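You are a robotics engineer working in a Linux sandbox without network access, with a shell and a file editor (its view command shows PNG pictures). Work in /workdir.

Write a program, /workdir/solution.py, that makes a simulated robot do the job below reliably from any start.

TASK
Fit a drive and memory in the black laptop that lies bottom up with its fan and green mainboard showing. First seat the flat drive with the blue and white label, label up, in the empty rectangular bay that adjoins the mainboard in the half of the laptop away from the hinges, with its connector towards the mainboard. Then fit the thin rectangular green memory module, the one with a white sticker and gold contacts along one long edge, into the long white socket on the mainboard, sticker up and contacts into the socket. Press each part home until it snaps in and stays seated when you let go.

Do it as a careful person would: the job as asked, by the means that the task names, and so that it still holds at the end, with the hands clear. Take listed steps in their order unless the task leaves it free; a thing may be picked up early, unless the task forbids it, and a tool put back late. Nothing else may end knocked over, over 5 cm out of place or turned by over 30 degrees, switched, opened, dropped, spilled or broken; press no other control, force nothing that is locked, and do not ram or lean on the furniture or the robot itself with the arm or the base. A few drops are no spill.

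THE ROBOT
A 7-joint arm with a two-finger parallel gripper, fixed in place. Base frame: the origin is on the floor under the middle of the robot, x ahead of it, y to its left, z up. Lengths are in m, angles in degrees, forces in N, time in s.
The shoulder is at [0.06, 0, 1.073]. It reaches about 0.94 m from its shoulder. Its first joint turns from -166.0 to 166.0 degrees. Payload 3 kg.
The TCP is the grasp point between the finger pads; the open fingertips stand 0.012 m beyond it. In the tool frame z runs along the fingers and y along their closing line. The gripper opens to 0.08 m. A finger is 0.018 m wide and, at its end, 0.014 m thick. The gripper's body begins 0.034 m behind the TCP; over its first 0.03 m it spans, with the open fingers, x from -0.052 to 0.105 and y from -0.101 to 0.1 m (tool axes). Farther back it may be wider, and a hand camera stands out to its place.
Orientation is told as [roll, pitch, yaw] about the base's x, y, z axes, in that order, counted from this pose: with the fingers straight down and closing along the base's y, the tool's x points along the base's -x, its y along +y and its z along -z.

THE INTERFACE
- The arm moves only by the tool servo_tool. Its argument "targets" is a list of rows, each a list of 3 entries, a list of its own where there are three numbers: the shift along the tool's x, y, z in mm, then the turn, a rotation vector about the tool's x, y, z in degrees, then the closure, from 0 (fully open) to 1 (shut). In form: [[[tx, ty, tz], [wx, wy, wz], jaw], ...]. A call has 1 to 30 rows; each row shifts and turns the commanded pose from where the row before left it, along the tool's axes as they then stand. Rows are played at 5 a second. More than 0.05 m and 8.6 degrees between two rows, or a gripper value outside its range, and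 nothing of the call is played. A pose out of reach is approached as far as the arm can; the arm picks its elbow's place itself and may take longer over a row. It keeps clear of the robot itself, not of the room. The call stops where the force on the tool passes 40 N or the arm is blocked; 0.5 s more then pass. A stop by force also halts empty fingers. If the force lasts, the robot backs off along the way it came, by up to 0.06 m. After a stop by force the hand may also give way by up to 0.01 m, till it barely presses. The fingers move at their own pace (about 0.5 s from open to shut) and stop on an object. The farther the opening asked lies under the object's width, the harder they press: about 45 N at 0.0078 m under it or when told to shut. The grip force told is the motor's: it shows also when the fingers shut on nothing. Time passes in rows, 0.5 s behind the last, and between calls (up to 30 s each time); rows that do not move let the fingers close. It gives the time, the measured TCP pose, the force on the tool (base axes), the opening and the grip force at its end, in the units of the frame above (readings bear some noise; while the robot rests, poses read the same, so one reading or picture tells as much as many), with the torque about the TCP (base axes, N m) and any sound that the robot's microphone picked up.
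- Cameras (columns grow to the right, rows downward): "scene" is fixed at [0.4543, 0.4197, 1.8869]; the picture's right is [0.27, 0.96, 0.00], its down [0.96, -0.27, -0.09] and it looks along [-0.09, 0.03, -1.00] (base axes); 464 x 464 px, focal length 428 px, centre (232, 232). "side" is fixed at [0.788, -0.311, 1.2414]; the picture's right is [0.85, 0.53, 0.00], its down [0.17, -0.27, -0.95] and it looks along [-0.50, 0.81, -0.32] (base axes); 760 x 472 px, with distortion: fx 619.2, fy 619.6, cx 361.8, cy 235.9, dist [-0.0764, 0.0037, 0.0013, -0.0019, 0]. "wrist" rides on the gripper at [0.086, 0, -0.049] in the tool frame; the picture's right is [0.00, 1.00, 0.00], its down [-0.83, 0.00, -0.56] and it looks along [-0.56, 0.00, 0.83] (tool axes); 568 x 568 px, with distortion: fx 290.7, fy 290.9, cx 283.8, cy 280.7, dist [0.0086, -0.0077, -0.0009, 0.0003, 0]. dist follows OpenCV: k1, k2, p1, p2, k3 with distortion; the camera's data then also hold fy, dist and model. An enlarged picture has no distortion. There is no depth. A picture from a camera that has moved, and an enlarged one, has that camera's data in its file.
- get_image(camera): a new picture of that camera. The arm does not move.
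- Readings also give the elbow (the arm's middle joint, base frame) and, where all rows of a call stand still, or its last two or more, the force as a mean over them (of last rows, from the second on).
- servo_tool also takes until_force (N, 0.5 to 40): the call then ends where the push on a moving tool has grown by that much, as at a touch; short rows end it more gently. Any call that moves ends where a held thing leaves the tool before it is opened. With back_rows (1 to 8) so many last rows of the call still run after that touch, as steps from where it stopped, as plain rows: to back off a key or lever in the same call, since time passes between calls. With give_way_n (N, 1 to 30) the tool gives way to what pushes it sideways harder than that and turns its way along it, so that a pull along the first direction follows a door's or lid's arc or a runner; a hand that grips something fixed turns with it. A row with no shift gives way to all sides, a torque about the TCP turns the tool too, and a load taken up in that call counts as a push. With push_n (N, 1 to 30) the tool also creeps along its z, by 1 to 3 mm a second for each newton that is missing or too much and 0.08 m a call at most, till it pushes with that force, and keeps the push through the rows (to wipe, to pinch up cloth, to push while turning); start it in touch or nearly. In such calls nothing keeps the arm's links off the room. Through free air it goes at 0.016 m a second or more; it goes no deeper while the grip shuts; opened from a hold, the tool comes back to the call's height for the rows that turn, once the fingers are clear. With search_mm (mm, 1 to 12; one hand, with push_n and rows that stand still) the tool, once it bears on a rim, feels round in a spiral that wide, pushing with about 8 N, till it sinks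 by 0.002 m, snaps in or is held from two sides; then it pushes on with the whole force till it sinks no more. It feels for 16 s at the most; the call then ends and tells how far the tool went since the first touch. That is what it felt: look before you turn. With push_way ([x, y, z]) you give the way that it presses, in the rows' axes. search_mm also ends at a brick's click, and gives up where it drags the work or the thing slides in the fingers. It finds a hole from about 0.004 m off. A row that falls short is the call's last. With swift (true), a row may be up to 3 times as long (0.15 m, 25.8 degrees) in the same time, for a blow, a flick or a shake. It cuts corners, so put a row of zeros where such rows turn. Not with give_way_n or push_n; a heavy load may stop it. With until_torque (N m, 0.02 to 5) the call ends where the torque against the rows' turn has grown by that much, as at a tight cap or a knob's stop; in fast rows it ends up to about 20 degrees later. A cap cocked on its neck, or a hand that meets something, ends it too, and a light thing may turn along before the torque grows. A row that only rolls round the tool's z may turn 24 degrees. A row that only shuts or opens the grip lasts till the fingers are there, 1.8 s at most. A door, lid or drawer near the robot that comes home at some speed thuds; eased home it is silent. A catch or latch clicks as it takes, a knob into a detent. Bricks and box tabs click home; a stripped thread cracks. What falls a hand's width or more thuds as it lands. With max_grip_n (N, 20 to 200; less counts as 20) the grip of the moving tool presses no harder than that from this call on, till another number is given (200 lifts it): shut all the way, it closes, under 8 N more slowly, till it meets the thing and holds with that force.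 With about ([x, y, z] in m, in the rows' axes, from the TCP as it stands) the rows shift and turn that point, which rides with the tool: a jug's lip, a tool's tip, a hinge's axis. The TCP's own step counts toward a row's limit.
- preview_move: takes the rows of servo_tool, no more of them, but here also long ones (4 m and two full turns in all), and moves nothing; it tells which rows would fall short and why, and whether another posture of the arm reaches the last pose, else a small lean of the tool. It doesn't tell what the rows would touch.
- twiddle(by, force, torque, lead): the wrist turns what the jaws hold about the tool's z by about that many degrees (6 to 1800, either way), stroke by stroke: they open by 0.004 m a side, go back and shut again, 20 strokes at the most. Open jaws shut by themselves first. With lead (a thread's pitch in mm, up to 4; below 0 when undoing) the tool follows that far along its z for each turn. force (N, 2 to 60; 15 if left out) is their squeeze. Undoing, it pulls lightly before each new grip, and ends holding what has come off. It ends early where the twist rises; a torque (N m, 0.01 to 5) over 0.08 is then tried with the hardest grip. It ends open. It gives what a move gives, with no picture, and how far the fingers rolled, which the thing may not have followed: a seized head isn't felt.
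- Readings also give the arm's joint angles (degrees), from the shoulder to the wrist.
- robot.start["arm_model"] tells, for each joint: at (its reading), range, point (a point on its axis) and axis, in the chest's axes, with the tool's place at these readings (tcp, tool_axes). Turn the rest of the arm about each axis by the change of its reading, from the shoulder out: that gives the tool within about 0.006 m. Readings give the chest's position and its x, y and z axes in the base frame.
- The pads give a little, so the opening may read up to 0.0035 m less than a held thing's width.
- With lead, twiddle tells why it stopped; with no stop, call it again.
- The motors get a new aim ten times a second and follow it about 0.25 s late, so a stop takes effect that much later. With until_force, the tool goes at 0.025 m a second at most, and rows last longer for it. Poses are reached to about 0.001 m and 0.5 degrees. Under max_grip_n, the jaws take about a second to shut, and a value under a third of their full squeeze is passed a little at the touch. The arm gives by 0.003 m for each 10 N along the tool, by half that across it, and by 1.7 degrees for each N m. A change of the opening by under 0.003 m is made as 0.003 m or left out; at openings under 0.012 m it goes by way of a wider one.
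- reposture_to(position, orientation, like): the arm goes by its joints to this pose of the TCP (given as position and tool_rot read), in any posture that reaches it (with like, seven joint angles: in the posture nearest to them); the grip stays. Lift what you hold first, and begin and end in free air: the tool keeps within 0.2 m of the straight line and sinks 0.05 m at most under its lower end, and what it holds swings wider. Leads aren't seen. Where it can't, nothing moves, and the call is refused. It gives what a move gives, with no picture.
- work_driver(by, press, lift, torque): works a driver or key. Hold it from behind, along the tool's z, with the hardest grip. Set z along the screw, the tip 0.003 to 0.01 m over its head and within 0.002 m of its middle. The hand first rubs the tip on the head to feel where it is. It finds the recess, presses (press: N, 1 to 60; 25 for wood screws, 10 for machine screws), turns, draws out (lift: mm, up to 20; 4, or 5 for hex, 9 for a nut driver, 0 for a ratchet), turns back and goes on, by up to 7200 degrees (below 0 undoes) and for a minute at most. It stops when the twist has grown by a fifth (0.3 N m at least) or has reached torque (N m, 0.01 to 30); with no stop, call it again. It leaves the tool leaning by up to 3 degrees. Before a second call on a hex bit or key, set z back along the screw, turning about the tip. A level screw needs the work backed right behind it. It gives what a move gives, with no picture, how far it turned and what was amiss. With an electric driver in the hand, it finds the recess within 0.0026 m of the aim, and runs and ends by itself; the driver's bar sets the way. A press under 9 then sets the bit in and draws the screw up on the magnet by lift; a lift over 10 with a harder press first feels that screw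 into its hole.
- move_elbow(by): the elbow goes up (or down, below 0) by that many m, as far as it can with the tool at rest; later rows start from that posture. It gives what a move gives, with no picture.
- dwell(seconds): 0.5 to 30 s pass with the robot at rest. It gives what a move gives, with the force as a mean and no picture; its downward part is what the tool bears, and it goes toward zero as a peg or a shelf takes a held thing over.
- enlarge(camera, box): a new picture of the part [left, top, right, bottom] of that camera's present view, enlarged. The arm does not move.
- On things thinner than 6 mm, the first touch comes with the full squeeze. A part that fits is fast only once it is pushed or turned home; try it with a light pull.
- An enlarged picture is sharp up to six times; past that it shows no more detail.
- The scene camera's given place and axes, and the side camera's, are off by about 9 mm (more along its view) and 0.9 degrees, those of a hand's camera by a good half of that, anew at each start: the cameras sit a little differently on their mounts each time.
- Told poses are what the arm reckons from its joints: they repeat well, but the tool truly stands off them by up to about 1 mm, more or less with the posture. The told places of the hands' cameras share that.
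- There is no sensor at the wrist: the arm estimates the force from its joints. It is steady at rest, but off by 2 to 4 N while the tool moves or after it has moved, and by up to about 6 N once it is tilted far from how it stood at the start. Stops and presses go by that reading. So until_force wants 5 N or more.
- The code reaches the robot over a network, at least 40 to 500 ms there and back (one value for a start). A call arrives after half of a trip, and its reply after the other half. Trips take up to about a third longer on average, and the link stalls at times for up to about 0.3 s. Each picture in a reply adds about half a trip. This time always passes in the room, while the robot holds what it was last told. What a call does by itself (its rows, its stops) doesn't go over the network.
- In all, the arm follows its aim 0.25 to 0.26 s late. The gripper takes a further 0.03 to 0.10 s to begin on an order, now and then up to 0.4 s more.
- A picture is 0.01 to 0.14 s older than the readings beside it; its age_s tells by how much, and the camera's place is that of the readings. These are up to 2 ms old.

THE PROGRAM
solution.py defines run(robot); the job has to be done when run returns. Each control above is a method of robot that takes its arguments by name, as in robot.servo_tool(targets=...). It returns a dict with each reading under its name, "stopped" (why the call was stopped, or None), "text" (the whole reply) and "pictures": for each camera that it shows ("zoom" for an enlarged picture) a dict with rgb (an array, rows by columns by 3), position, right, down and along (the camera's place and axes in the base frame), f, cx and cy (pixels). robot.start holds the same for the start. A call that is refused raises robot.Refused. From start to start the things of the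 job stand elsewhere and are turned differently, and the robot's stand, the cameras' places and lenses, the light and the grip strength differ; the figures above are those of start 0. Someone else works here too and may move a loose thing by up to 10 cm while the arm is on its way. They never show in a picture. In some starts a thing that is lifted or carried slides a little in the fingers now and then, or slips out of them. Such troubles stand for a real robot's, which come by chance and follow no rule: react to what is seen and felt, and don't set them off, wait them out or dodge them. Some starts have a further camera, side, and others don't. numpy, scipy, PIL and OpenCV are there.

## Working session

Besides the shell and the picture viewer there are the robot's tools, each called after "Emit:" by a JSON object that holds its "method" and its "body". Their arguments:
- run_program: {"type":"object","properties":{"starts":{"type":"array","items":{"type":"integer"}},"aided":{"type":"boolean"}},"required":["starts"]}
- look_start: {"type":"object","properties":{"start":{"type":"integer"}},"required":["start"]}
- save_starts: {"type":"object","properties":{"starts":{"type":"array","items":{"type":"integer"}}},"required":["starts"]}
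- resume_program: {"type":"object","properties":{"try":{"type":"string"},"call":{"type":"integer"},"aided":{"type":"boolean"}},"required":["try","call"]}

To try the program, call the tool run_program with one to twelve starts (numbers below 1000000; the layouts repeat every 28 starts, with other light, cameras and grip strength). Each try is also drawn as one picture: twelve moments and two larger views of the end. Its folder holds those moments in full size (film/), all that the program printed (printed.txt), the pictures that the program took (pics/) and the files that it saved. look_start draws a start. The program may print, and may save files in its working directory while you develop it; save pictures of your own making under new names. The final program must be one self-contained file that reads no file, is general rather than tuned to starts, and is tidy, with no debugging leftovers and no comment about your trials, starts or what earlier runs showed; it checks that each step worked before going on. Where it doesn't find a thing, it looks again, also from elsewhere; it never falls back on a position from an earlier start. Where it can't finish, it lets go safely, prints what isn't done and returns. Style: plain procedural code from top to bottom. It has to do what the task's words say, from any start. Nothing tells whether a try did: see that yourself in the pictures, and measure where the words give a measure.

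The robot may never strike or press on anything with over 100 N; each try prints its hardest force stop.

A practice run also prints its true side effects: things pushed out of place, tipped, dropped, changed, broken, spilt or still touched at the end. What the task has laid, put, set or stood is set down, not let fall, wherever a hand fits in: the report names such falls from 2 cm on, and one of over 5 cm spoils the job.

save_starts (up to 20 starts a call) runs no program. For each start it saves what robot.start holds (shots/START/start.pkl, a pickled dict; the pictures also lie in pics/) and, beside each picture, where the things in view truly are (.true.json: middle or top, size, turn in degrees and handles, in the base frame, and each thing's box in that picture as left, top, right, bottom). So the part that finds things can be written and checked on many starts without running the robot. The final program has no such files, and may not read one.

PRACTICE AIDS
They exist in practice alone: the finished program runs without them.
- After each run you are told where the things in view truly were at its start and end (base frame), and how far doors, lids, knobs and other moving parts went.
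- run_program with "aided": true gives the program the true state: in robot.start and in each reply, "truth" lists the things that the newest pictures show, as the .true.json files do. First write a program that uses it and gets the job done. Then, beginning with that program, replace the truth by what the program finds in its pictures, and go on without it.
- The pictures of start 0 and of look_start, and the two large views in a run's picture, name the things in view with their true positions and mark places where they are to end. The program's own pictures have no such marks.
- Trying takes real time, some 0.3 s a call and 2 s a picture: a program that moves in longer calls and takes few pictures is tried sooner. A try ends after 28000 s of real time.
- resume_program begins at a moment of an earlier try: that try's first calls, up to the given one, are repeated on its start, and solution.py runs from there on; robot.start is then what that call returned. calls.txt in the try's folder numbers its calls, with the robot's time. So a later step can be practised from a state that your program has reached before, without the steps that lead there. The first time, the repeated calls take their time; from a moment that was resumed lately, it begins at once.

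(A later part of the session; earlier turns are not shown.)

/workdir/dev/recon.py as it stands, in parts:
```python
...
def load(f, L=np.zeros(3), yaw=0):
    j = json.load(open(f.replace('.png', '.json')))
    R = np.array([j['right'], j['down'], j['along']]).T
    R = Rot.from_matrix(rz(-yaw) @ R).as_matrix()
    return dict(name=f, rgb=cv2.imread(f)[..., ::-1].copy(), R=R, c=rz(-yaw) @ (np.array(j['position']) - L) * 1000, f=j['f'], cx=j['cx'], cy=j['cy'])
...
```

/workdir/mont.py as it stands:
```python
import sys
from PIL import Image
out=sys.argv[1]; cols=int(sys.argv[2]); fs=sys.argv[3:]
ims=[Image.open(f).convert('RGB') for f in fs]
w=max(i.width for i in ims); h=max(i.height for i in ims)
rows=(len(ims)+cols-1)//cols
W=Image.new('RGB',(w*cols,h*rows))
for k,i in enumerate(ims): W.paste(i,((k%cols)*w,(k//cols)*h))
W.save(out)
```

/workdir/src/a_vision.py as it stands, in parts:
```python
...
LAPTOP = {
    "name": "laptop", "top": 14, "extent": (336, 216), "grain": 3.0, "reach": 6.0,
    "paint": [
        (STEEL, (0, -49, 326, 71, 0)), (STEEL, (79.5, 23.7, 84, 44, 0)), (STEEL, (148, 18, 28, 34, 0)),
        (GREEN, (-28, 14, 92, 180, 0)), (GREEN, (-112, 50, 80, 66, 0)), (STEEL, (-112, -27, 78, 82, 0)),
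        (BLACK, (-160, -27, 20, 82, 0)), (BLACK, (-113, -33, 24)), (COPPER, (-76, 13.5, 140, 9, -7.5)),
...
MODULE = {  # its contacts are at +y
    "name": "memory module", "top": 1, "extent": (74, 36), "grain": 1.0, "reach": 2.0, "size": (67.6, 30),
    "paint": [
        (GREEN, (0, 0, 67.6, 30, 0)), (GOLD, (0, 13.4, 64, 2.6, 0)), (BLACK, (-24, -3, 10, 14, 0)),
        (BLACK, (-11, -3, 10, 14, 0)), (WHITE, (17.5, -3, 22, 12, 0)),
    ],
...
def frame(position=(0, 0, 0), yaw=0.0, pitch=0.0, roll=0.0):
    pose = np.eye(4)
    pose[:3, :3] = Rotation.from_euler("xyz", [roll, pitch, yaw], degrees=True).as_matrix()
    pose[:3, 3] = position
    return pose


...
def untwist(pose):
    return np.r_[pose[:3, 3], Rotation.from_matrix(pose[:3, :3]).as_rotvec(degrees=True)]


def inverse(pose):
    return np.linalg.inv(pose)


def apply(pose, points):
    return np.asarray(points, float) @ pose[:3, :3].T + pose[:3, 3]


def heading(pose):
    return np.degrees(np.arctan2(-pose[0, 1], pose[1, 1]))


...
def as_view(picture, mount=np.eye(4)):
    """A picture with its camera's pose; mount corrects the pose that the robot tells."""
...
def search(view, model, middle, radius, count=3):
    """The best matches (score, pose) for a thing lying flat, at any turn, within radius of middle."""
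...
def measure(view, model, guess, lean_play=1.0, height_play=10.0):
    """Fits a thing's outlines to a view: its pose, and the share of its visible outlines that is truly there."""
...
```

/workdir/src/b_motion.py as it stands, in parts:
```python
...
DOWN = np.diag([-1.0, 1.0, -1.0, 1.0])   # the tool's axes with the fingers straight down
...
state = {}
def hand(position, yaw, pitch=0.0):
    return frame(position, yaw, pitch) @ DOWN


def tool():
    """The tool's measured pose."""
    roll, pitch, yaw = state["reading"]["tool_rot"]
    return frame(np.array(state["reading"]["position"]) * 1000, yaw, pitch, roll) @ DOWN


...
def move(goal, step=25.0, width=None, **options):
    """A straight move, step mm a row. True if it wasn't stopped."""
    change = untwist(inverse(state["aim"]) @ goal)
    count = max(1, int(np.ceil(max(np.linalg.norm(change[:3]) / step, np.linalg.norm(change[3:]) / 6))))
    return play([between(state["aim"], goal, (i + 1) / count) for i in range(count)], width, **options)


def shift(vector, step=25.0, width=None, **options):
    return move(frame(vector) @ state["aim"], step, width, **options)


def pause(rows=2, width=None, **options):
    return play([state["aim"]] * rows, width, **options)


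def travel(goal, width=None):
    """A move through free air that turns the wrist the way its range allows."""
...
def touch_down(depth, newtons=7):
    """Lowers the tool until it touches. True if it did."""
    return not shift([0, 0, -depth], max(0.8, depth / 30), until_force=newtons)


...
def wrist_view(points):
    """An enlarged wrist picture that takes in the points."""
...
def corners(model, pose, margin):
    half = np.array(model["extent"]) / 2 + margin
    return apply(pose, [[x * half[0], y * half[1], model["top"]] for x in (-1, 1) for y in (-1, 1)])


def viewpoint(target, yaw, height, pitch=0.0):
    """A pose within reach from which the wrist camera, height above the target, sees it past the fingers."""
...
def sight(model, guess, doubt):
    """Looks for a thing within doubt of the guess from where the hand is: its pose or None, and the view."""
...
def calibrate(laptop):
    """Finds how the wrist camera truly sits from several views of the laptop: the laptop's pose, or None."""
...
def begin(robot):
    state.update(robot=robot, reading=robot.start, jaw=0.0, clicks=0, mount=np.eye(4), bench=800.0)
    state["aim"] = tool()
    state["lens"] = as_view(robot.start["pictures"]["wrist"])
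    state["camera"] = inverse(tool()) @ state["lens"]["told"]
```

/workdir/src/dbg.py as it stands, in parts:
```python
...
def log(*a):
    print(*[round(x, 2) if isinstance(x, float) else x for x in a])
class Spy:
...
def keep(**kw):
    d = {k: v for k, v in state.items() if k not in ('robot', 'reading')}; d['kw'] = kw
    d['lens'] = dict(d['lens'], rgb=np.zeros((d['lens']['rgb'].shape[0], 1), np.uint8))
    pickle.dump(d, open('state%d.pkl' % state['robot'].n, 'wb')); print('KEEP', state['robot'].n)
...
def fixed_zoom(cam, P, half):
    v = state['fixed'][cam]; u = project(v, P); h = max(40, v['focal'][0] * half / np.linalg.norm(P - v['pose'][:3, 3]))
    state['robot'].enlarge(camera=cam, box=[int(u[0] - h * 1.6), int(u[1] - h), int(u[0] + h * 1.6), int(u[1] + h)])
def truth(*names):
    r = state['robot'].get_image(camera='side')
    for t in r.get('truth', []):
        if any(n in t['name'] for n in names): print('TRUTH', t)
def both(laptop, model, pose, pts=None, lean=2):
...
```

```bash
cd /workdir && ls && cat src/a_vision.py
```

```text
dev
info.py
mk.sh
mkr.sh
mont.py
pics
runs
shots
solution.py
src
start0
"""Fit a drive and a memory module into an opened laptop.

Lengths are in mm and angles in degrees; a pose is a 4 x 4 matrix in the base frame.
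"""
import cv2
import numpy as np
from scipy.ndimage import gaussian_filter1d
from scipy.optimize import least_squares
from scipy.spatial.transform import Rotation

# ------------------------------------------------------------------ what the things look like
# A thing's frame lies in the middle of its underside.
# "paint" is a rough drawing of its top, to find it by: (colour, shape).
# "edges" are exact outlines, to measure it by: (shape, height, sides, what is stronger inside).
# A shape is a disc (x, y, radius) or a rectangle (x, y, length, width, turn).

BLACK, GREY, STEEL, WHITE = (48, 48, 48), (85, 85, 85), (175, 175, 175), (230, 230, 230)
GREEN, BLUE, COPPER, GOLD = (60, 110, 65), (55, 120, 150), (215, 130, 60), (170, 165, 70)
LIGHT, GREENISH, BLUISH, YELLOWISH = (0.33, 0.34, 0.33), (-1, 1, 0), (-1, 0, 1), (1, 0, -1)

LAPTOP = {
    "name": "laptop", "top": 14, "extent": (336, 216), "grain": 3.0, "reach": 6.0,
    "paint": [
        (STEEL, (0, -49, 326, 71, 0)), (STEEL, (79.5, 23.7, 84, 44, 0)), (STEEL, (148, 18, 28, 34, 0)),
        (GREEN, (-28, 14, 92, 180, 0)), (GREEN, (-112, 50, 80, 66, 0)), (STEEL, (-112, -27, 78, 82, 0)),
        (BLACK, (-160, -27, 20, 82, 0)), (BLACK, (-113, -33, 24)), (COPPER, (-76, 13.5, 140, 9, -7.5)),
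        (COPPER, (-34.6, 8, 21, 24, 0)), (WHITE, (-36.4, 66.5, 80, 12, 0)), (WHITE, (-35.4, 49.2, 47, 8, 4)),
        (WHITE, (-47.8, 33.7, 43, 10, -2)), (WHITE, (-7.9, 34.2, 28, 8, 0)), (WHITE, (74.5, 76.7, 20, 9, 5)),
        (WHITE, (151, 79, 10, 36, 0)), (STEEL, (25.5, 63, 12, 32, 0)), (GOLD, (25.4, 22.2, 4, 38, 0)),
    ],
    "edges": [
        ((-35.35, 49.21, 46.93, 9.0, 4.0), 14.0, "NESW", LIGHT),      # stickers on the mainboard
        ((-47.84, 33.73, 42.98, 11.52, -2.0), 14.0, "NESW", LIGHT),
        ((-7.91, 34.24, 27.94, 8.98, 0.0), 14.0, "NESW", LIGHT),
        ((1.6, 82.65, 4.35), 14.0, "", LIGHT),                        # white dots
        ((13.58, 72.67, 2.71), 14.0, "", LIGHT),
        ((-81.3, 35.74, 2.81), 14.0, "", LIGHT),
        ((-111.7, 78.62, 2.93), 14.0, "", LIGHT),
        ((-55.7, -43.62, 2.87), 14.0, "", LIGHT),
        ((-4.33, -46.56, 2.86), 14.0, "", LIGHT),
        ((2.56, 17.25, 4.21), 14.0, "", LIGHT),                       # rings round the screws
        ((-17.36, 100.65, 3.72), 14.0, "", LIGHT),
        ((12.6, 99.61, 2.4), 14.0, "", LIGHT),
        ((-71.78, 100.63, 3.03), 14.0, "", LIGHT),
        ((-62.66, -69.53, 3.1), 14.0, "", LIGHT),
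        ((17.63, -71.55, 2.78), 14.0, "", LIGHT),
        ((25.41, 22.22, 3.57, 38.04, 0.0), 16.3, "NES", YELLOWISH),   # tongue of the drive's connector
        ((79.54, 23.75, 83.99, 43.98, 0.0), 10.54, "NESW", LIGHT),    # plate on the floor of the bay
        ((91.04, -49.85, 144.62, 71.24, 0.0), 10.37, "N", LIGHT),     # plate beside the bay
        ((74.54, 76.67, 20.01, 9.53, 5.0), 10.26, "NESW", LIGHT),     # sticker beside the bay
    ],
}
DRIVE = {  # its connector is at -x
    "name": "drive", "top": 7, "extent": (108, 78), "grain": 2.0, "reach": 4.0, "size": (100, 70),
    "paint": [
        (GREY, (0, 0, 100, 70, 0)), (WHITE, (2, -7.3, 80, 41.4, 0)), (BLUE, (2, 20.7, 80, 14.6, 0)),
        (STEEL, (-12, 4.7, 42, 8.5, 0)), (STEEL, (-8, -18, 45, 8.5, 0)),
    ],
    "edges": [
        ((2, -7.3, 80, 41.4, 0), 7.05, "NESW", LIGHT),
        ((2, 20.7, 80, 14.6, 0), 7.05, "NEW", BLUISH),
    ],
}
MODULE = {  # its contacts are at +y
    "name": "memory module", "top": 1, "extent": (74, 36), "grain": 1.0, "reach": 2.0, "size": (67.6, 30),
    "paint": [
        (GREEN, (0, 0, 67.6, 30, 0)), (GOLD, (0, 13.4, 64, 2.6, 0)), (BLACK, (-24, -3, 10, 14, 0)),
        (BLACK, (-11, -3, 10, 14, 0)), (WHITE, (17.5, -3, 22, 12, 0)),
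    ],
    "edges": [
        ((0, 0, 67.6, 30.1, 0), 1.0, "ESW", GREENISH),
        ((17.5, -3, 22, 12, 0), 2.05, "NESW", LIGHT),
        ((0, 13.45, 64, 2.6, 0), 1.0, "NS", YELLOWISH),
    ],
}


# ------------------------------------------------------------------ geometry

def frame(position=(0, 0, 0), yaw=0.0, pitch=0.0, roll=0.0):
    pose = np.eye(4)
    pose[:3, :3] = Rotation.from_euler("xyz", [roll, pitch, yaw], degrees=True).as_matrix()
    pose[:3, 3] = position
    return pose


def twist(vector):
    """The pose for a shift and a rotation vector."""
    pose = frame(vector[:3])
    pose[:3, :3] = Rotation.from_rotvec(np.array(vector[3:6], float), degrees=True).as_matrix()
    return pose


def untwist(pose):
    return np.r_[pose[:3, 3], Rotation.from_matrix(pose[:3, :3]).as_rotvec(degrees=True)]


def inverse(pose):
    return np.linalg.inv(pose)


def apply(pose, points):
    return np.asarray(points, float) @ pose[:3, :3].T + pose[:3, 3]


def heading(pose):
    return np.degrees(np.arctan2(-pose[0, 1], pose[1, 1]))


def lean(pose):
    return np.degrees(np.arccos(min(1.0, abs(pose[2, 2]))))


def wrap(angle):
    return (angle + 180) % 360 - 180


# ------------------------------------------------------------------ vision

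def as_view(picture, mount=np.eye(4)):
    """A picture with its camera's pose; mount corrects the pose that the robot tells."""
    told = frame(np.array(picture["position"]) * 1000)
    told[:3, :3] = Rotation.from_matrix(np.c_[picture["right"], picture["down"], picture["along"]]).as_matrix()
    return {"rgb": np.asarray(picture["rgb"], np.float32), "told": told, "pose": told @ mount,
            "focal": np.array([picture["f"], picture.get("fy", picture["f"])]),
            "centre": np.array([picture["cx"], picture["cy"]]), "dist": picture.get("dist")}


def project(view, points):
    local = apply(inverse(view["pose"]), points)
    flat = np.clip(local[..., :2] / np.maximum(local[..., 2:], 1.0), -1.6, 1.6)
    if view["dist"] is not None:
        square = np.minimum((flat ** 2).sum(-1, keepdims=True), 2.2)
        flat = flat * (1 + view["dist"][0] * square + view["dist"][1] * square ** 2)
    return flat * view["focal"] + view["centre"]


def sample(image, pixels):
    pixels = pixels.astype(np.float32)
    return cv2.remap(image, pixels[..., 0], pixels[..., 1], cv2.INTER_LINEAR, borderMode=cv2.BORDER_REPLICATE)


def in_picture(view, pixels):
    return ((pixels > 3) & (pixels < np.array(view["rgb"].shape[1::-1]) - 4)).all(-1)


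def tones(rgb):
    """Brightness and two colour contrasts, as logarithms, so that exposure and colour cast drop out."""
    red, green, blue = cv2.split(np.log(cv2.GaussianBlur(rgb, (0, 0), 0.8) + 25))
    return cv2.merge([(red + green + blue) / 3, 2 * (green - red), green - blue])


def drawing(model):
    fine = model["grain"] / 4
    columns, rows = (int(size / model["grain"]) for size in model["extent"])
    x, y = np.meshgrid((np.arange(columns * 4) - columns * 2 + 0.5) * fine, (np.arange(rows * 4) - rows * 2 + 0.5) * fine)
    image = np.full((*x.shape, 3), BLACK, np.float32)
    for colour, shape in model["paint"]:
        offset = (x - shape[0]) + 1j * (y - shape[1])
        if len(shape) == 3:
            image[abs(offset) < shape[2]] = colour
        else:
            offset = offset * np.exp(-1j * np.radians(shape[4]))
            image[(abs(offset.real) < shape[2] / 2) & (abs(offset.imag) < shape[3] / 2)] = colour
    return cv2.resize(image, (columns, rows), interpolation=cv2.INTER_AREA)


def search(view, model, middle, radius, count=3):
    """The best matches (score, pose) for a thing lying flat, at any turn, within radius of middle."""
    grain = model["grain"]
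    pattern = tones(drawing(model))
    half = (np.array(pattern.shape[1::-1]) - 1) / 2
    cells = int((radius + max(model["extent"]) / 2) / grain)
    steps = (np.arange(4 * cells + 2) - 2 * cells - 0.5) * grain / 2
    x, y = np.meshgrid(steps, steps)
    pixels = project(view, np.dstack([x, y, np.full_like(x, model["top"])]) + middle)
    plan = np.where(in_picture(view, pixels)[..., None], sample(view["rgb"], pixels), np.float32(GREY))
    size = 2 * cells + 1
    plan = tones(cv2.resize(plan, (size, size), interpolation=cv2.INTER_AREA))
    plan += 0.05 * (np.indices((size, size)).sum(0) % 2)[..., None].astype(np.float32)  # keeps plain areas from matching
    found = []
    for yaw in range(0, 360, 5):
        turn = frame(yaw=yaw)[:2, :2]
        span = np.array([2 * int(radius / grain) + pattern.shape[1], 2 * int(radius / grain) + pattern.shape[0]])
        warp = np.c_[turn, cells - turn @ (span - 1) / 2]
        turned = cv2.warpAffine(plan, warp, tuple(span), flags=cv2.INTER_LINEAR | cv2.WARP_INVERSE_MAP,
                                borderMode=cv2.BORDER_REFLECT)
        scores = cv2.matchTemplate(turned, pattern, cv2.TM_CCOEFF_NORMED)
        inside = np.hypot(*(np.indices(scores.shape) - int(radius / grain))) <= radius / grain
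        for _ in range(count):
            _, score, _, corner = cv2.minMaxLoc(scores, inside.astype(np.uint8))
            place = (warp @ np.r_[corner + half, 1] - cells) * grain
            found.append((score, frame(np.r_[place, 0] + middle, yaw)))
            cv2.circle(scores, corner, int(half[1]), -1, -1)
    best = []
    for score, pose in sorted(found, key=lambda match: -match[0]):
        if all(np.linalg.norm(pose[:3, 3] - other[:3, 3]) > half[1] * grain for _, other in best):
            best.append((score, pose))
    return best[:count]


def edge_points(model):
    """Points along a model's outlines, their outward normals and their colour mixes."""
    points, normals, mixes = [], [], []
    for shape, height, sides, mix in model["edges"]:
        if len(shape) == 3:
            spots = [(shape[2] * way, way) for way in np.exp(2j * np.pi * np.arange(8) / 8)]
        else:
            spots, turn = [], np.exp(1j * np.radians(shape[4]))
            for side in sides:
                way = 1j ** "ENWS".index(side)
                depth, length = shape[2:4] if side in "EW" else shape[3:1:-1]
                for along in np.linspace(1 - length / 2, length / 2 - 1, int(np.clip(length / 2.5, 2, 20))):
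                    spots.append((turn * way * (depth / 2 + 1j * along), turn * way))
        for spot, way in spots:
            points.append([shape[0] + spot.real, shape[1] + spot.imag, height])
            normals.append([way.real, way.imag, 0])
            mixes.append(mix)
    return np.array(points), np.array(normals), np.array(mixes, np.float32)


def hidden(view, points):
    """Which points lie behind one of the view's blocks (pose, low corner, high corner)."""
    result = np.zeros(len(points), bool)
    for pose, low, high in view.get("blocks", []):
        eye = apply(inverse(pose), view["pose"][:3, 3])
        rays = apply(inverse(pose), points) - eye + 1e-9
        first, second = (low - eye) / rays, (high - eye) / rays
        enter, leave = np.minimum(first, second).max(1), np.maximum(first, second).min(1)
        result |= (enter < leave) & (enter < 1) & (leave > 0)
    return result


def trace_edges(view, points, normals, mixes, reach):
    """Looks for each edge up to reach beside its point: where it is (px), its normal there, and if it is clear."""
    offsets = np.linspace(-1, 1, 41)
    start = project(view, points)
    along = project(view, points + 0.1 * np.cross(normals, [0, 0, 1])) - start
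    outward = project(view, points + 0.1 * normals) - start
    across = along[:, ::-1] * [1, -1] / (np.linalg.norm(along, axis=1, keepdims=True) + 1e-9)
    scale = (across * outward).sum(1) / 0.1
    across *= np.sign(scale)[:, None]
    span = np.maximum(abs(scale) * reach, 2.5)
    pixels = (start[:, None, None] + (span[:, None] * offsets)[..., None, None] * across[:, None, None]
              + np.linspace(-5, 5, 5)[:, None] * along[:, None, None])
    colours = sample(view["rgb"], pixels.reshape(len(points), -1, 2)).reshape(len(points), 41, 5, 3).mean(2)
    smooth = max(1.0, 16 / np.median(span))
    slope = -gaussian_filter1d((colours * mixes[:, None]).sum(2), smooth, axis=1, order=1, mode="nearest")
    peak = np.clip((slope * (1 - 0.4 * offsets ** 2)).argmax(1), 1, 39)
    before, top, after = (slope[np.arange(len(points)), peak + step] for step in (-1, 0, 1))
    fine = np.clip(0.5 * (after - before) / np.maximum(2 * top - before - after, 1e-6), -1, 1)
    found = start + ((offsets[peak] + fine / 20) * span)[:, None] * across
    return found, across, (top * 20 / span * np.maximum(1, span / 12) > 2.5) & (abs(offsets[peak]) < 0.9)


def measure(view, model, guess, lean_play=1.0, height_play=10.0):
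    """Fits a thing's outlines to a view: its pose, and the share of its visible outlines that is truly there."""
    points, normals, mixes = edge_points(model)
    seen = in_picture(view, project(view, apply(guess, points))) & ~hidden(view, apply(guess, points))
    if seen.sum() < 25:
        return guess, 0.0
    points, normals, mixes = points[seen], normals[seen], mixes[seen]
    play = np.array([50, 50, height_play, lean_play, lean_play, 50])
    change = np.zeros(6)
    for reach, slack in ((1, 4), (0.7, 2), (0.4, 1), (0.2, 0.6), (0.1, 0.4)):
        pose = guess @ twist(change)
        found, across, clear = trace_edges(view, apply(pose, points), normals @ pose[:3, :3].T, mixes,
                                           reach * model["reach"])
        for _ in range(6):
            misses = [((project(view, apply(guess @ twist(change + step), points)) - found) * across).sum(1)
                      for step in np.vstack([np.zeros(6), 0.01 * np.eye(6)])]
            slopes = (np.array(misses[1:]) - misses[0]) / 0.01
            weights = clear / (slack ** 2 + misses[0] ** 2) / 4
            change -= np.linalg.solve((slopes * weights) @ slopes.T + np.diag(play ** -2.0),
                                      slopes @ (weights * misses[0]) + change / play ** 2)
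    return guess @ twist(change), float(np.mean(clear & (abs(misses[0]) < 1.0)))
```

```bash
cd /workdir && cat src/b_motion.py && cat src/dbg.py && cat mk.sh mkr.sh && cat src/exp3.py
```

```text
# ------------------------------------------------------------------ the arm

SHOULDER = np.array([60.0, 0.0, 1073.0])
DOWN = np.diag([-1.0, 1.0, -1.0, 1.0])   # the tool's axes with the fingers straight down
FINGERTIP = 12.0                         # how far the fingers stand beyond the TCP
OPEN = 80.0
STILL = [0.0, 0.0, 0.0]

state = {}


def hand(position, yaw, pitch=0.0):
    return frame(position, yaw, pitch) @ DOWN


def tool():
    """The tool's measured pose."""
    roll, pitch, yaw = state["reading"]["tool_rot"]
    return frame(np.array(state["reading"]["position"]) * 1000, yaw, pitch, roll) @ DOWN


def opening():
    return state["reading"]["gripper_width"] * 1000


def force():
    return np.array(state["reading"].get("mean force", state["reading"]["wrist_force"]))


def bearing(position):
    return np.degrees(np.arctan2(position[1] - SHOULDER[1], position[0] - SHOULDER[0]))


def stretch(position):
    return np.linalg.norm(position[:2] - SHOULDER[:2])


def wrist_turn(pose):
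    """About how far the last joint stands from the middle of its range at this pose."""
    return wrap(heading(pose) - bearing(pose[:3, 3]) - 45)


def play(poses, width=None, **options):
    """Leads the aim through the poses, one a row. True if all rows were played."""
    if width is not None:
        state["jaw"] = float(np.clip(1 - width / OPEN, 0, 1))
    for first in range(0, len(poses), 30):
        path = [state["aim"]] + poses[first:first + 30]
        steps = [untwist(inverse(a) @ b) for a, b in zip(path, path[1:])]
        rows = [[step[:3].tolist(), step[3:].tolist(), state["jaw"]] for step in steps]
        state["reading"] = reading = state["robot"].servo_tool(targets=rows, **options)
        state["clicks"] += "click" in reading["text"]
        state["aim"] = path[-1]
        if reading["stopped"]:
            state["aim"] = tool()
            if "on the row's line" in reading["stopped"]:
                way = path[-1][:3, 3] - path[0][:3, 3]
                state["aim"] = between(path[0], path[-1], (tool() - path[0])[:3, 3] @ way / (way @ way + 1e-9))
            return False
    return True


def between(start, goal, share):
    pose = start @ twist(np.r_[STILL, untwist(inverse(start) @ goal)[3:] * share])
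    pose[:3, 3] = start[:3, 3] + (goal - start)[:3, 3] * share
    return pose


def move(goal, step=25.0, width=None, **options):
    """A straight move, step mm a row. True if it wasn't stopped."""
    change = untwist(inverse(state["aim"]) @ goal)
    count = max(1, int(np.ceil(max(np.linalg.norm(change[:3]) / step, np.linalg.norm(change[3:]) / 6))))
    return play([between(state["aim"], goal, (i + 1) / count) for i in range(count)], width, **options)


def shift(vector, step=25.0, width=None, **options):
    return move(frame(vector) @ state["aim"], step, width, **options)


def pause(rows=2, width=None, **options):
    return play([state["aim"]] * rows, width, **options)


def travel(goal, width=None):
    """A move through free air that turns the wrist the way its range allows."""
    start = state["aim"]
    turn = wrist_turn(goal) - wrist_turn(start) + wrap(bearing(goal[:3, 3]) - bearing(start[:3, 3]))
    unturned = frame(goal[:3, 3], -turn) @ frame(-goal[:3, 3]) @ goal
    rest = untwist(inverse(start) @ unturned)
    count = int(np.ceil(max(np.linalg.norm(rest[:3]) / 28, (abs(turn) + np.linalg.norm(rest[3:])) / 5.3))) + 1
    shares = 0.5 - 0.5 * np.cos(np.pi * np.arange(1, count + 1) / count)
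    poses = [between(start, unturned, share) for share in shares]
    for pose, share in zip(poses, shares):
        pose[:3, :3] = frame(yaw=turn * share)[:3, :3] @ pose[:3, :3]
    return play(poses + poses[-1:] * 3, width)


def touch_down(depth, newtons=7):
    """Lowers the tool until it touches. True if it did."""
    return not shift([0, 0, -depth], max(0.8, depth / 30), until_force=newtons)


# ------------------------------------------------------------------ looking

def finger_blocks():
    """What the hand hides from its own camera."""
    half = opening() / 2
    return [(tool(), np.array(low), np.array(high)) for low, high in (
        ((-11, half - 1, -10), (11, half + 16, 13)), ((-11, -half - 16, -10), (11, 1 - half, 13)),
        ((-12, half, -45), (12, half + 28, -10)), ((-12, -half - 28, -45), (12, -half, -10)),
        ((-30, -105, -100), (30, 105, -34)))]


def wrist_view(points):
    """An enlarged wrist picture that takes in the points."""
    lens = dict(state["lens"], pose=tool() @ state["camera"] @ state["mount"])
    pixels = project(lens, points)
    size = lens["rgb"].shape[0]
    low, high = np.clip(pixels.min(0), 0, size), np.clip(pixels.max(0), 0, size)
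    side = int(np.clip((high - low).max(), size / 6 + 1, size - 2))
    left, top = (int(value) for value in np.clip((low + high - side) / 2, 0, size - side))
    reply = state["robot"].enlarge(camera="wrist", box=[left, top, left + side, top + side])
    view = as_view(reply["pictures"]["zoom"], state["mount"])
    return dict(view, tool=view["told"] @ inverse(state["camera"]), blocks=finger_blocks())


def corners(model, pose, margin):
    half = np.array(model["extent"]) / 2 + margin
    return apply(pose, [[x * half[0], y * half[1], model["top"]] for x in (-1, 1) for y in (-1, 1)])


def viewpoint(target, yaw, height, pitch=0.0):
    """A pose within reach from which the wrist camera, height above the target, sees it past the fingers."""
    pose = hand(STILL, yaw, pitch)
    back = height * np.tan(np.radians(22 - pitch))
    place = apply(frame(target, yaw), [-back, 0, height]) - apply(pose, state["camera"][:3, 3])
    wrist = place - 210 * pose[:3, 2] - SHOULDER
    limit = np.sqrt(690 ** 2 - wrist[2] ** 2) + 80
    place[:2] -= wrist[:2] * max(0.0, 1 - limit / np.linalg.norm(wrist[:2]))
    return frame(place) @ pose


def sight(model, guess, doubt):
    """Looks for a thing within doubt of the guess from where the hand is: its pose or None, and the view."""
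    view = wrist_view(corners(model, guess, doubt))
    for _, pose in search(view, model, guess[:3, 3], doubt, 2):
        pose, quality = measure(view, model, measure(view, model, pose)[0])
        log("sight", model["name"], untwist(pose), quality, _)
        if quality > 0.55:
            return pose, view
    return None, view


def calibrate(laptop):
    """Finds how the wrist camera truly sits from several views of the laptop: the laptop's pose, or None."""
    shots = []
    for turn, height, pitch in ((-70, 230, 15), (0, 210, -15), (40, 300, 0), (110, 230, 15)):
        middle = apply(laptop, [15, 25, LAPTOP["top"]])
        travel(viewpoint(middle, bearing(middle) + turn, height, pitch))
        laptop, view = sight(LAPTOP, laptop, 25 if shots else 60)
        if laptop is None:
            return None
        shots.append((view["told"], inverse(view["pose"]) @ laptop))
    marks = np.array([[-70, -40, 14], [-70, 90, 14], [100, -40, 14], [100, 90, 14]])

    def misses(values):
        return np.concatenate([(apply(told @ twist(values[:6]) @ seen, marks)
                                - apply(frame(values[6:9], values[9]), marks)).ravel() for told, seen in shots])

    best = least_squares(misses, np.r_[np.zeros(6), laptop[:3, 3], heading(laptop)])
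    log("calibrate", best.x, abs(best.fun).max())
    if abs(best.fun).max() > 2.0:
        return None
    state["mount"], state["bench"] = twist(best.x[:6]), best.x[8]
    return frame(best.x[6:9], best.x[9])


def begin(robot):
    state.update(robot=robot, reading=robot.start, jaw=0.0, clicks=0, mount=np.eye(4), bench=800.0)
    state["aim"] = tool()
    state["lens"] = as_view(robot.start["pictures"]["wrist"])
    state["camera"] = inverse(tool()) @ state["lens"]["told"]


import pickle
np.set_printoptions(precision=2, suppress=True, linewidth=200)
def log(*a):
    print(*[round(x, 2) if isinstance(x, float) else x for x in a])
class Spy:
    def __init__(s, robot):
        s.r = robot; s.start = robot.start; s.Refused = robot.Refused; s.n = 0
    def __getattr__(s, name):
        def call(**kw):
            r = getattr(s.r, name)(**kw); s.n += 1
            if 'position' in r:
                extra = {k: v for k, v in r.items() if not k.startswith('stopped') and k not in ('stopped', 'text', 't', 'position', 'tool_rot', 'wrist_force', 'ft_torque', 'gripper_width', 'gripper_force', 'joint angles', 'elbow', "joints allow a turn about the tool's z of", 'chest position', 'chest axes', 'truth', 'pictures', 'mean force')}
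                p = np.array(r['position']) * 1000; F = np.array(r['wrist_force']); tag = 'B'
                if state.get('ref') is not None:
                    p = apply(inverse(state['ref']), p); F = F @ state['ref'][:3, :3]; tag = 'L'
                print(' #%d t%.0f %s' % (s.n, r['t'], tag), p.round(1), r['tool_rot'], 'F', F.round(1), 'w%.1f g%.0f q4 %.0f q7 %.0f' % (r['gripper_width'] * 1000, r['gripper_force'], r['joint angles'][3], r['joint angles'][6]), {k: v for k, v in kw.items() if k != 'targets'} or '', (r['stopped'] or '').replace('the force on the tool', 'F').replace("the commanded pose now lies on the row's line, as far along as the tool got", 'line'), extra or '')
            return r
        return call
def keep(**kw):
    d = {k: v for k, v in state.items() if k not in ('robot', 'reading')}; d['kw'] = kw
    d['lens'] = dict(d['lens'], rgb=np.zeros((d['lens']['rgb'].shape[0], 1), np.uint8))
    pickle.dump(d, open('state%d.pkl' % state['robot'].n, 'wb')); print('KEEP', state['robot'].n)
def restore(robot, blob, n):
    state.update(pickle.loads(blob)); state.update(robot=Spy(robot), reading=robot.start); state['robot'].n = n
    if 'position' not in robot.start:
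        state['reading'] = state['robot'].dwell(seconds=0.5)
    return state['kw']
def fixed_zoom(cam, P, half):
    v = state['fixed'][cam]; u = project(v, P); h = max(40, v['focal'][0] * half / np.linalg.norm(P - v['pose'][:3, 3]))
    state['robot'].enlarge(camera=cam, box=[int(u[0] - h * 1.6), int(u[1] - h), int(u[0] + h * 1.6), int(u[1] + h)])
def truth(*names):
    r = state['robot'].get_image(camera='side')
    for t in r.get('truth', []):
        if any(n in t['name'] for n in names): print('TRUTH', t)
def both(laptop, model, pose, pts=None, lean=2):
    v = wrist_view(corners(model, pose, 25) if pts is None else pts)
    h2, q2 = measure(v, model, measure(v, model, pose, lean)[0], lean)
    s = np.array(model['size']) / 2 + 1.5
    v['blocks'].append((h2, np.r_[-s, -1], np.r_[s, model['top'] + 1]))
    l2, q = measure(v, LAPTOP, laptop, 0.3)
    log('laptop', untwist(inverse(laptop) @ l2), q, 'PART', untwist(inverse(l2) @ h2), q2)
    return l2, h2, v
#!/bin/bash
cd /workdir; cat src/a_vision.py src/b_motion.py src/dbg.py "$@" > solution.py
#!/bin/bash
# mkr.sh run call files...
cd /workdir; r=$1; n=$2; shift; shift
./mk.sh "$@"; python3 -c "print('BLOB =', repr(open('runs/$r/state$n.pkl','rb').read())); print('CALL = $n')" >> solution.py

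def run(robot):
    k = restore(robot, BLOB, CALL); laptop, drive, module = k['laptop'], k['drive'], k['module']
    shift([0, 0, 1.5])
    pause(3, width=0)
    hold = inverse(tool()) @ drive
    shift([0, 0, 40], 5)
    v = wrist_view(corners(DRIVE, tool() @ hold, 0))
    h2, q = measure(v, DRIVE, tool() @ hold, 10); hold = inverse(v['tool']) @ h2
    seat = frame([73.5, 20.8, 12.3]); state['ref'] = laptop
    if not travel(frame([0, 0, 28]) @ laptop @ frame([7, 0, 0]) @ seat @ inverse(hold)): return
    l2, h2, v = both(laptop, DRIVE, tool() @ hold)
    move(l2 @ frame([7, 0, 8]) @ seat @ inverse(hold), 5); pause()
    l2, h2, v = both(laptop, DRIVE, tool() @ hold)
    laptop = frame(l2[:3, 3], heading(l2)); state['ref'] = laptop
    pause()
    keep(laptop=laptop, hold=hold, module=module)
    touch_down(15)
    both(laptop, DRIVE, tool() @ hold)
    for i in range(13):
        shift(-laptop[:3, 0])
        if state['clicks']: break
    both(laptop, DRIVE, tool() @ hold)
    fixed_zoom('side', tool()[:3, 3], 60)
    truth('drive', 'opened', 'plug')
    move(tool())
    pause(3, width=78)
    shift([0, 0, 90], 10); pause()
    both(laptop, DRIVE, laptop @ seat)
    pause()
    keep(laptop=laptop, hold=hold, module=module)
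```

```bash
cd /workdir && cat src/exp2.py && python3 - <<'E'
import json,numpy as np
L=json.load(open('dev/layouts.json'))
print(type(L), (L[0] if isinstance(L,list) else list(L.items())[0]))
E
ls runs; cat shots/0/pics/000_scene.true.json | head -80
```

```text
def run(robot):
    begin(Spy(robot))
    state['fixed'] = {k: dict(as_view(v), rgb=None) for k, v in robot.start['pictures'].items()}
    scene = as_view(robot.start['pictures']['scene'])
    mid = np.array([380, 480, 800.])
    laptop = calibrate(search(scene, LAPTOP, mid, 400)[0][1])
    drive = search(scene, DRIVE, mid, 450)[0][1]
    module = search(scene, dict(MODULE, grain=2.0), mid, 400)[0][1]
    travel(viewpoint(drive[:3, 3], heading(drive) + 180, 170))
    drive, _ = sight(DRIVE, drive, 50)
    grip = hand(drive[:3, 3] + [0, 0, 12], heading(drive) + 180)
    travel(frame([0, 0, 10]) @ grip, width=80)
    touch_down(15)
    keep(laptop=laptop, drive=drive, module=module)
    shift([0, 0, 0.8])
    pause(3, width=0)
    hold = inverse(tool()) @ drive
    def chk():
        nonlocal hold
        v = wrist_view(corners(DRIVE, tool() @ hold, 0))
        h2, q = measure(v, DRIVE, tool() @ hold, 10); hold = inverse(tool()) @ h2; log('hold', untwist(frame(yaw=180) @ DOWN @ hold), q)
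        return q > 0.5
    chk()
    fixed_zoom('side', tool()[:3, 3], 30)
    for dz in (4, 0, 0, 26, 0, 0):
        if dz: ok = shift([0, 0, dz], 5)
        else: ok = pause(12)
        if not chk() or not ok: return
    fixed_zoom('side', tool()[:3, 3], 30)
    for k in (1, -1):
        ok = travel(frame([40 * k, -40 * k, 0]) @ state['aim'] @ frame(yaw=60 * k))
        if not chk() or not ok: return
    touch_down(40)
    pause(width=80)
<class 'dict'> ('0', {'L': [0.578, 0.507], 'yaw': -162.0, 'M': [0.353, 0.354], 'D': [0.18299999999999997, 0.566]})
003_start0
004_start7
005_start7
006_start0
007_start0
008_start0
009_start0
009_start1
009_start4
010_start1
{"time_s": 0.0, "things": [{"name": "opened laptop", "centre": [0.578, 0.507, 0.814], "size": [0.34, 0.236, 0.014], "yaw": -162.0, "tilt": 0, "foot_top_z": [0.807, 0.821], "box": [203, 239, 357, 408]}, {"name": "480 GB drive", "centre": [0.184, 0.566, 0.803], "size": [0.1, 0.07, 0.007], "yaw": -45.0, "tilt": 0, "foot_top_z": [0.8, 0.807], "box": [238, 143, 280, 189]}]}
```

View /workdir/start0/pics/000_scene.png

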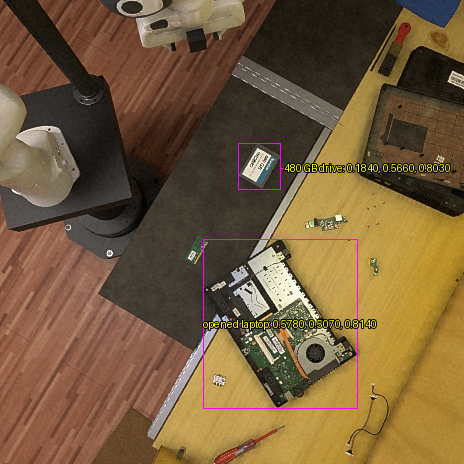

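```bash
cd /workdir && sed -i 's/state\["clicks"\] += "click" in reading\["text"\]/state["snaps"] += "snap" in str(reading.get("heard"))/; s/clicks=0/snaps=0/' src/b_motion.py && cat > src/exp4.py <<'E'

def run(robot):
    begin(Spy(robot))
    state['fixed'] = {k: dict(as_view(v), rgb=None) for k, v in robot.start['pictures'].items()}
    scene = as_view(robot.start['pictures']['scene'])
    mid = np.array([380, 480, 800.])
    laptop = calibrate(search(scene, LAPTOP, mid, 400)[0][1])
    module = search(scene, dict(MODULE, grain=2.0), mid, 400)[0][1]
    travel(viewpoint(module[:3, 3], heading(module) + 90, 150))
    module, _ = sight(MODULE, module, 50)
    module = frame(module[:3, 3], heading(module))
    grip = hand(apply(module, [0, -14, 12]), heading(module) + 90)
    travel(frame([0, 0, 10]) @ grip, width=80)
    module, _ = sight(MODULE, module, 8)
    module = frame(module[:3, 3], heading(module))
    grip = hand(apply(module, [0, -14, 12]), heading(module) + 90)
    move(frame([0, 0, 6]) @ grip)
    state['ref'] = module
    touch_down(12)
    keep(laptop=laptop, module=module)
    shift([0, 0, 0.3]); pause()
    pause(3, width=0)
    fixed_zoom('side', tool()[:3, 3], 30)
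    hold = inverse(tool()) @ module
    def chk():
        nonlocal hold
        v = wrist_view(corners(MODULE, tool() @ hold, 15))
        h2, q = measure(v, MODULE, tool() @ hold, 10); hold = inverse(v['tool']) @ h2; log('hold', untwist(frame(yaw=90) @ DOWN @ hold), q)
        return q > 0.5
    chk()
    shift([0, 0, 35], 5); pause()
    chk()
    fixed_zoom('side', tool()[:3, 3], 30)
    seat = frame([-36.4, 49.5, 16]); state['ref'] = laptop
    if not travel(frame([0, 0, 19]) @ laptop @ seat @ inverse(hold)): return
    l2, h2, v = both(laptop, MODULE, tool() @ hold, corners(MODULE, tool() @ hold, 50))
    pause()
    keep(laptop=laptop, hold=hold)
    truth('mem', 'mod', 'RAM', 'opened')
E
./mk.sh src/exp4.py
```

```text
(no output)
```

Emit:
{"method": "run_program", "body": {"starts": [0], "aided": true}}

```text
start 0: the program ran to its end; ended at 46 s after 24 calls; force stops 0; side effects: none; picture: runs/011_start0/film.png
truly, at the start (base frame, m): opened laptop middle [0.578, 0.507, 0.814], turned -162.0 degrees; 480 GB drive middle [0.184, 0.566, 0.803], turned -45.0 degrees
truly, at the end (base frame, m): opened laptop middle [0.578, 0.507, 0.814], turned -162.0 degrees; 8 GB memory module middle [0.519, 0.42, 0.815], turned -116.0 degrees; grey aerial plug middle [0.535, 0.477, 0.811], turned -131.0 degrees; black aerial plug middle [0.536, 0.485, 0.811], turned -138.0 degrees; grey aerial lead middle [0.483, 0.471, 0.811]; black aerial lead middle [0.484, 0.477, 0.811]; laptop lid middle [0.58, 0.499, 0.803], turned to -0.0 degrees (shut 0.0, open 135.0); wireless card middle [0.679, 0.328, 0.801], turned -33.0 degrees; clock battery plug middle [0.719, 0.473, 0.816], turned -162.0 degrees; cooling fan middle [0.674,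 0.573, 0.814], turned to 0.0 degrees (shut 0.0, open 360.0); clock battery lead middle [0.727, 0.488, 0.818]; clock battery middle [0.75, 0.508, 0.819], turned -162.0 degrees; usb board middle [0.373, 0.692, 0.803], turned 174.0 degrees; middle top drawer middle [0.467, 0.658, 0.623], slid to 0.0 (shut 0.0, open 0.34); red tester screwdriver middle [0.84, 0.363, 0.811], turned -78.0 degrees; power jack board middle [0.509, 0.774, 0.803], turned -113.0 degrees
truly, parts that move: laptop lid turns from 0 (shut) to 135 (open) degrees: -0 at the start, -0 to -0 on the way, -0 at the end; cooling fan turns from 0 (shut) to 360 (open) degrees: -0 at the start, -0 to -0 on the way, 0 at the end; right top drawer slides from 0 (shut) to 340 (open) mm: 0 at the start, 0 to 0 on the way, 0 at the end; middle top drawer slides from 0 (shut) to 340 (open) mm: 0 at the start, 0 to 0 on the way, 0 at the end
 #1 t7 B [630.7 451.2 973.8] [0.0, 14.8, -28.4] F [-1.8 -0.5  0. ] w80.0 g0 q4 69 q7 66   
sight laptop [ 575.62  505.13  789.49    0.23   -0.79 -162.05] 0.98 0.51
 #3 t13 B [523.5 434.2 987.8] [-0.1, -15.1, 43.2] F [ 0.1  0.5 -0.7] w80.0 g0 q4 118 q7 10   
sight laptop [ 582.02  509.73  791.38    0.38   -0.06 -162.13] 0.97 0.62
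 #5 t17 B [ 571.   447.1 1055.5] [0.0, 0.0, 82.9] F [-0.4 -1.3 -1.2] w80.0 g0 q4 87 q7 -31   
sight laptop [ 579.27  510.71  790.86    0.37    0.3  -162.08] 0.97 0.65
 #7 t22 B [534.5 502.  964.4] [-0.2, 14.9, 153.1] F [-0.6 -0.2  0.4] w80.0 g0 q4 93 q7 -80   
sight laptop [ 576.98  510.38  789.74   -0.3     0.41 -162.02] 0.98 0.57
calibrate [   2.02    3.92   -9.02    0.29    0.06    0.25  576.38  507.78  799.48 -162.25] 0.36
 #9 t30 B [394.2 364.3 900.2] [0.2, 0.2, 45.3] F [ 0.5 -0.1 -0.2] w80.0 g0 q4 138 q7 9   
sight memory module [352.74 354.26 800.01   0.24   0.02 -45.22] 0.93 0.76
 #11 t32 B [342.  344.4 822.2] [0.1, 0.3, 44.8] F [ 0.5 -0.1  0.9] w80.0 g0 q4 147 q7 21   
sight memory module [352.86 354.08 799.97   0.14  -0.04 -45.31] 0.96 0.81
 #13 t33 B [342.7 344.6 818.1] [0.2, 0.3, 44.8] F [-0.4 -0.5  1.6] w80.0 g0 q4 146 q7 22   
 #14 t36 L [ -0.1 -13.5  12.1] [0.1, 0.3, 44.8] F [ 0.1 -1.1  1.6] w80.0 g0 q4 146 q7 23 {'until_force': 7} stopped in row 11: F changed by as much as was asked; line 
KEEP 14
 #15 t37 L [ -0.1 -13.5  12.1] [0.1, 0.3, 44.8] F [ 0.1 -0.9  1.6] w80.0 g0 q4 146 q7 23   
 #16 t38 L [ -0.1 -13.5  12.1] [0.1, 0.3, 44.8] F [ 0.1 -0.9  1.4] w80.0 g0 q4 146 q7 23   
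 #17 t39 L [ -0.3 -14.4  12.3] [0.1, 0.2, 44.7] F [ 0.2 -0.2  0.4] w66.3 g45 q4 146 q7 23   
hold [ -0.64  10.23 -10.09   0.47  -1.26   0.16] 0.32
 #20 t42 L [ -0.4 -14.5  47.5] [0.2, 0.1, 44.8] F [ 0.7 -1.1 -1.5] w66.3 g45 q4 148 q7 16   
 #21 t42 L [ -0.3 -14.5  47.3] [0.1, 0.2, 44.8] F [ 0.9 -1.1 -1.9] w66.3 g45 q4 148 q7 16   
hold [ -0.69  10.1  -10.06  -0.03  -1.23   0.3 ] 0.26
 #24 t46 L [65.4 53.3 45.5] [1.0, -0.1, -34.6] F [1.  0.1 0.1] w0.0 g34 q4 107 q7 84  stopped in row 15: the held thing left the tool; the commanded pose is now the measured one
```

```bash
cd /workdir && ls runs/011_start0/pics/*.png && python3 mont.py /tmp/m.png 3 $(ls runs/011_start0/pics/*.png | tail -6)
```

```text
runs/011_start0/pics/000_scene.png
runs/011_start0/pics/000_side.png
runs/011_start0/pics/000_wrist.png
runs/011_start0/pics/003_zoom.png
runs/011_start0/pics/006_zoom.png
runs/011_start0/pics/008_zoom.png
runs/011_start0/pics/011_zoom.png
runs/011_start0/pics/014_zoom.png
runs/011_start0/pics/016_zoom.png
runs/011_start0/pics/023_zoom.png
runs/011_start0/pics/024_zoom.png
runs/011_start0/pics/028_zoom.png
runs/011_start0/pics/029_zoom.png
```

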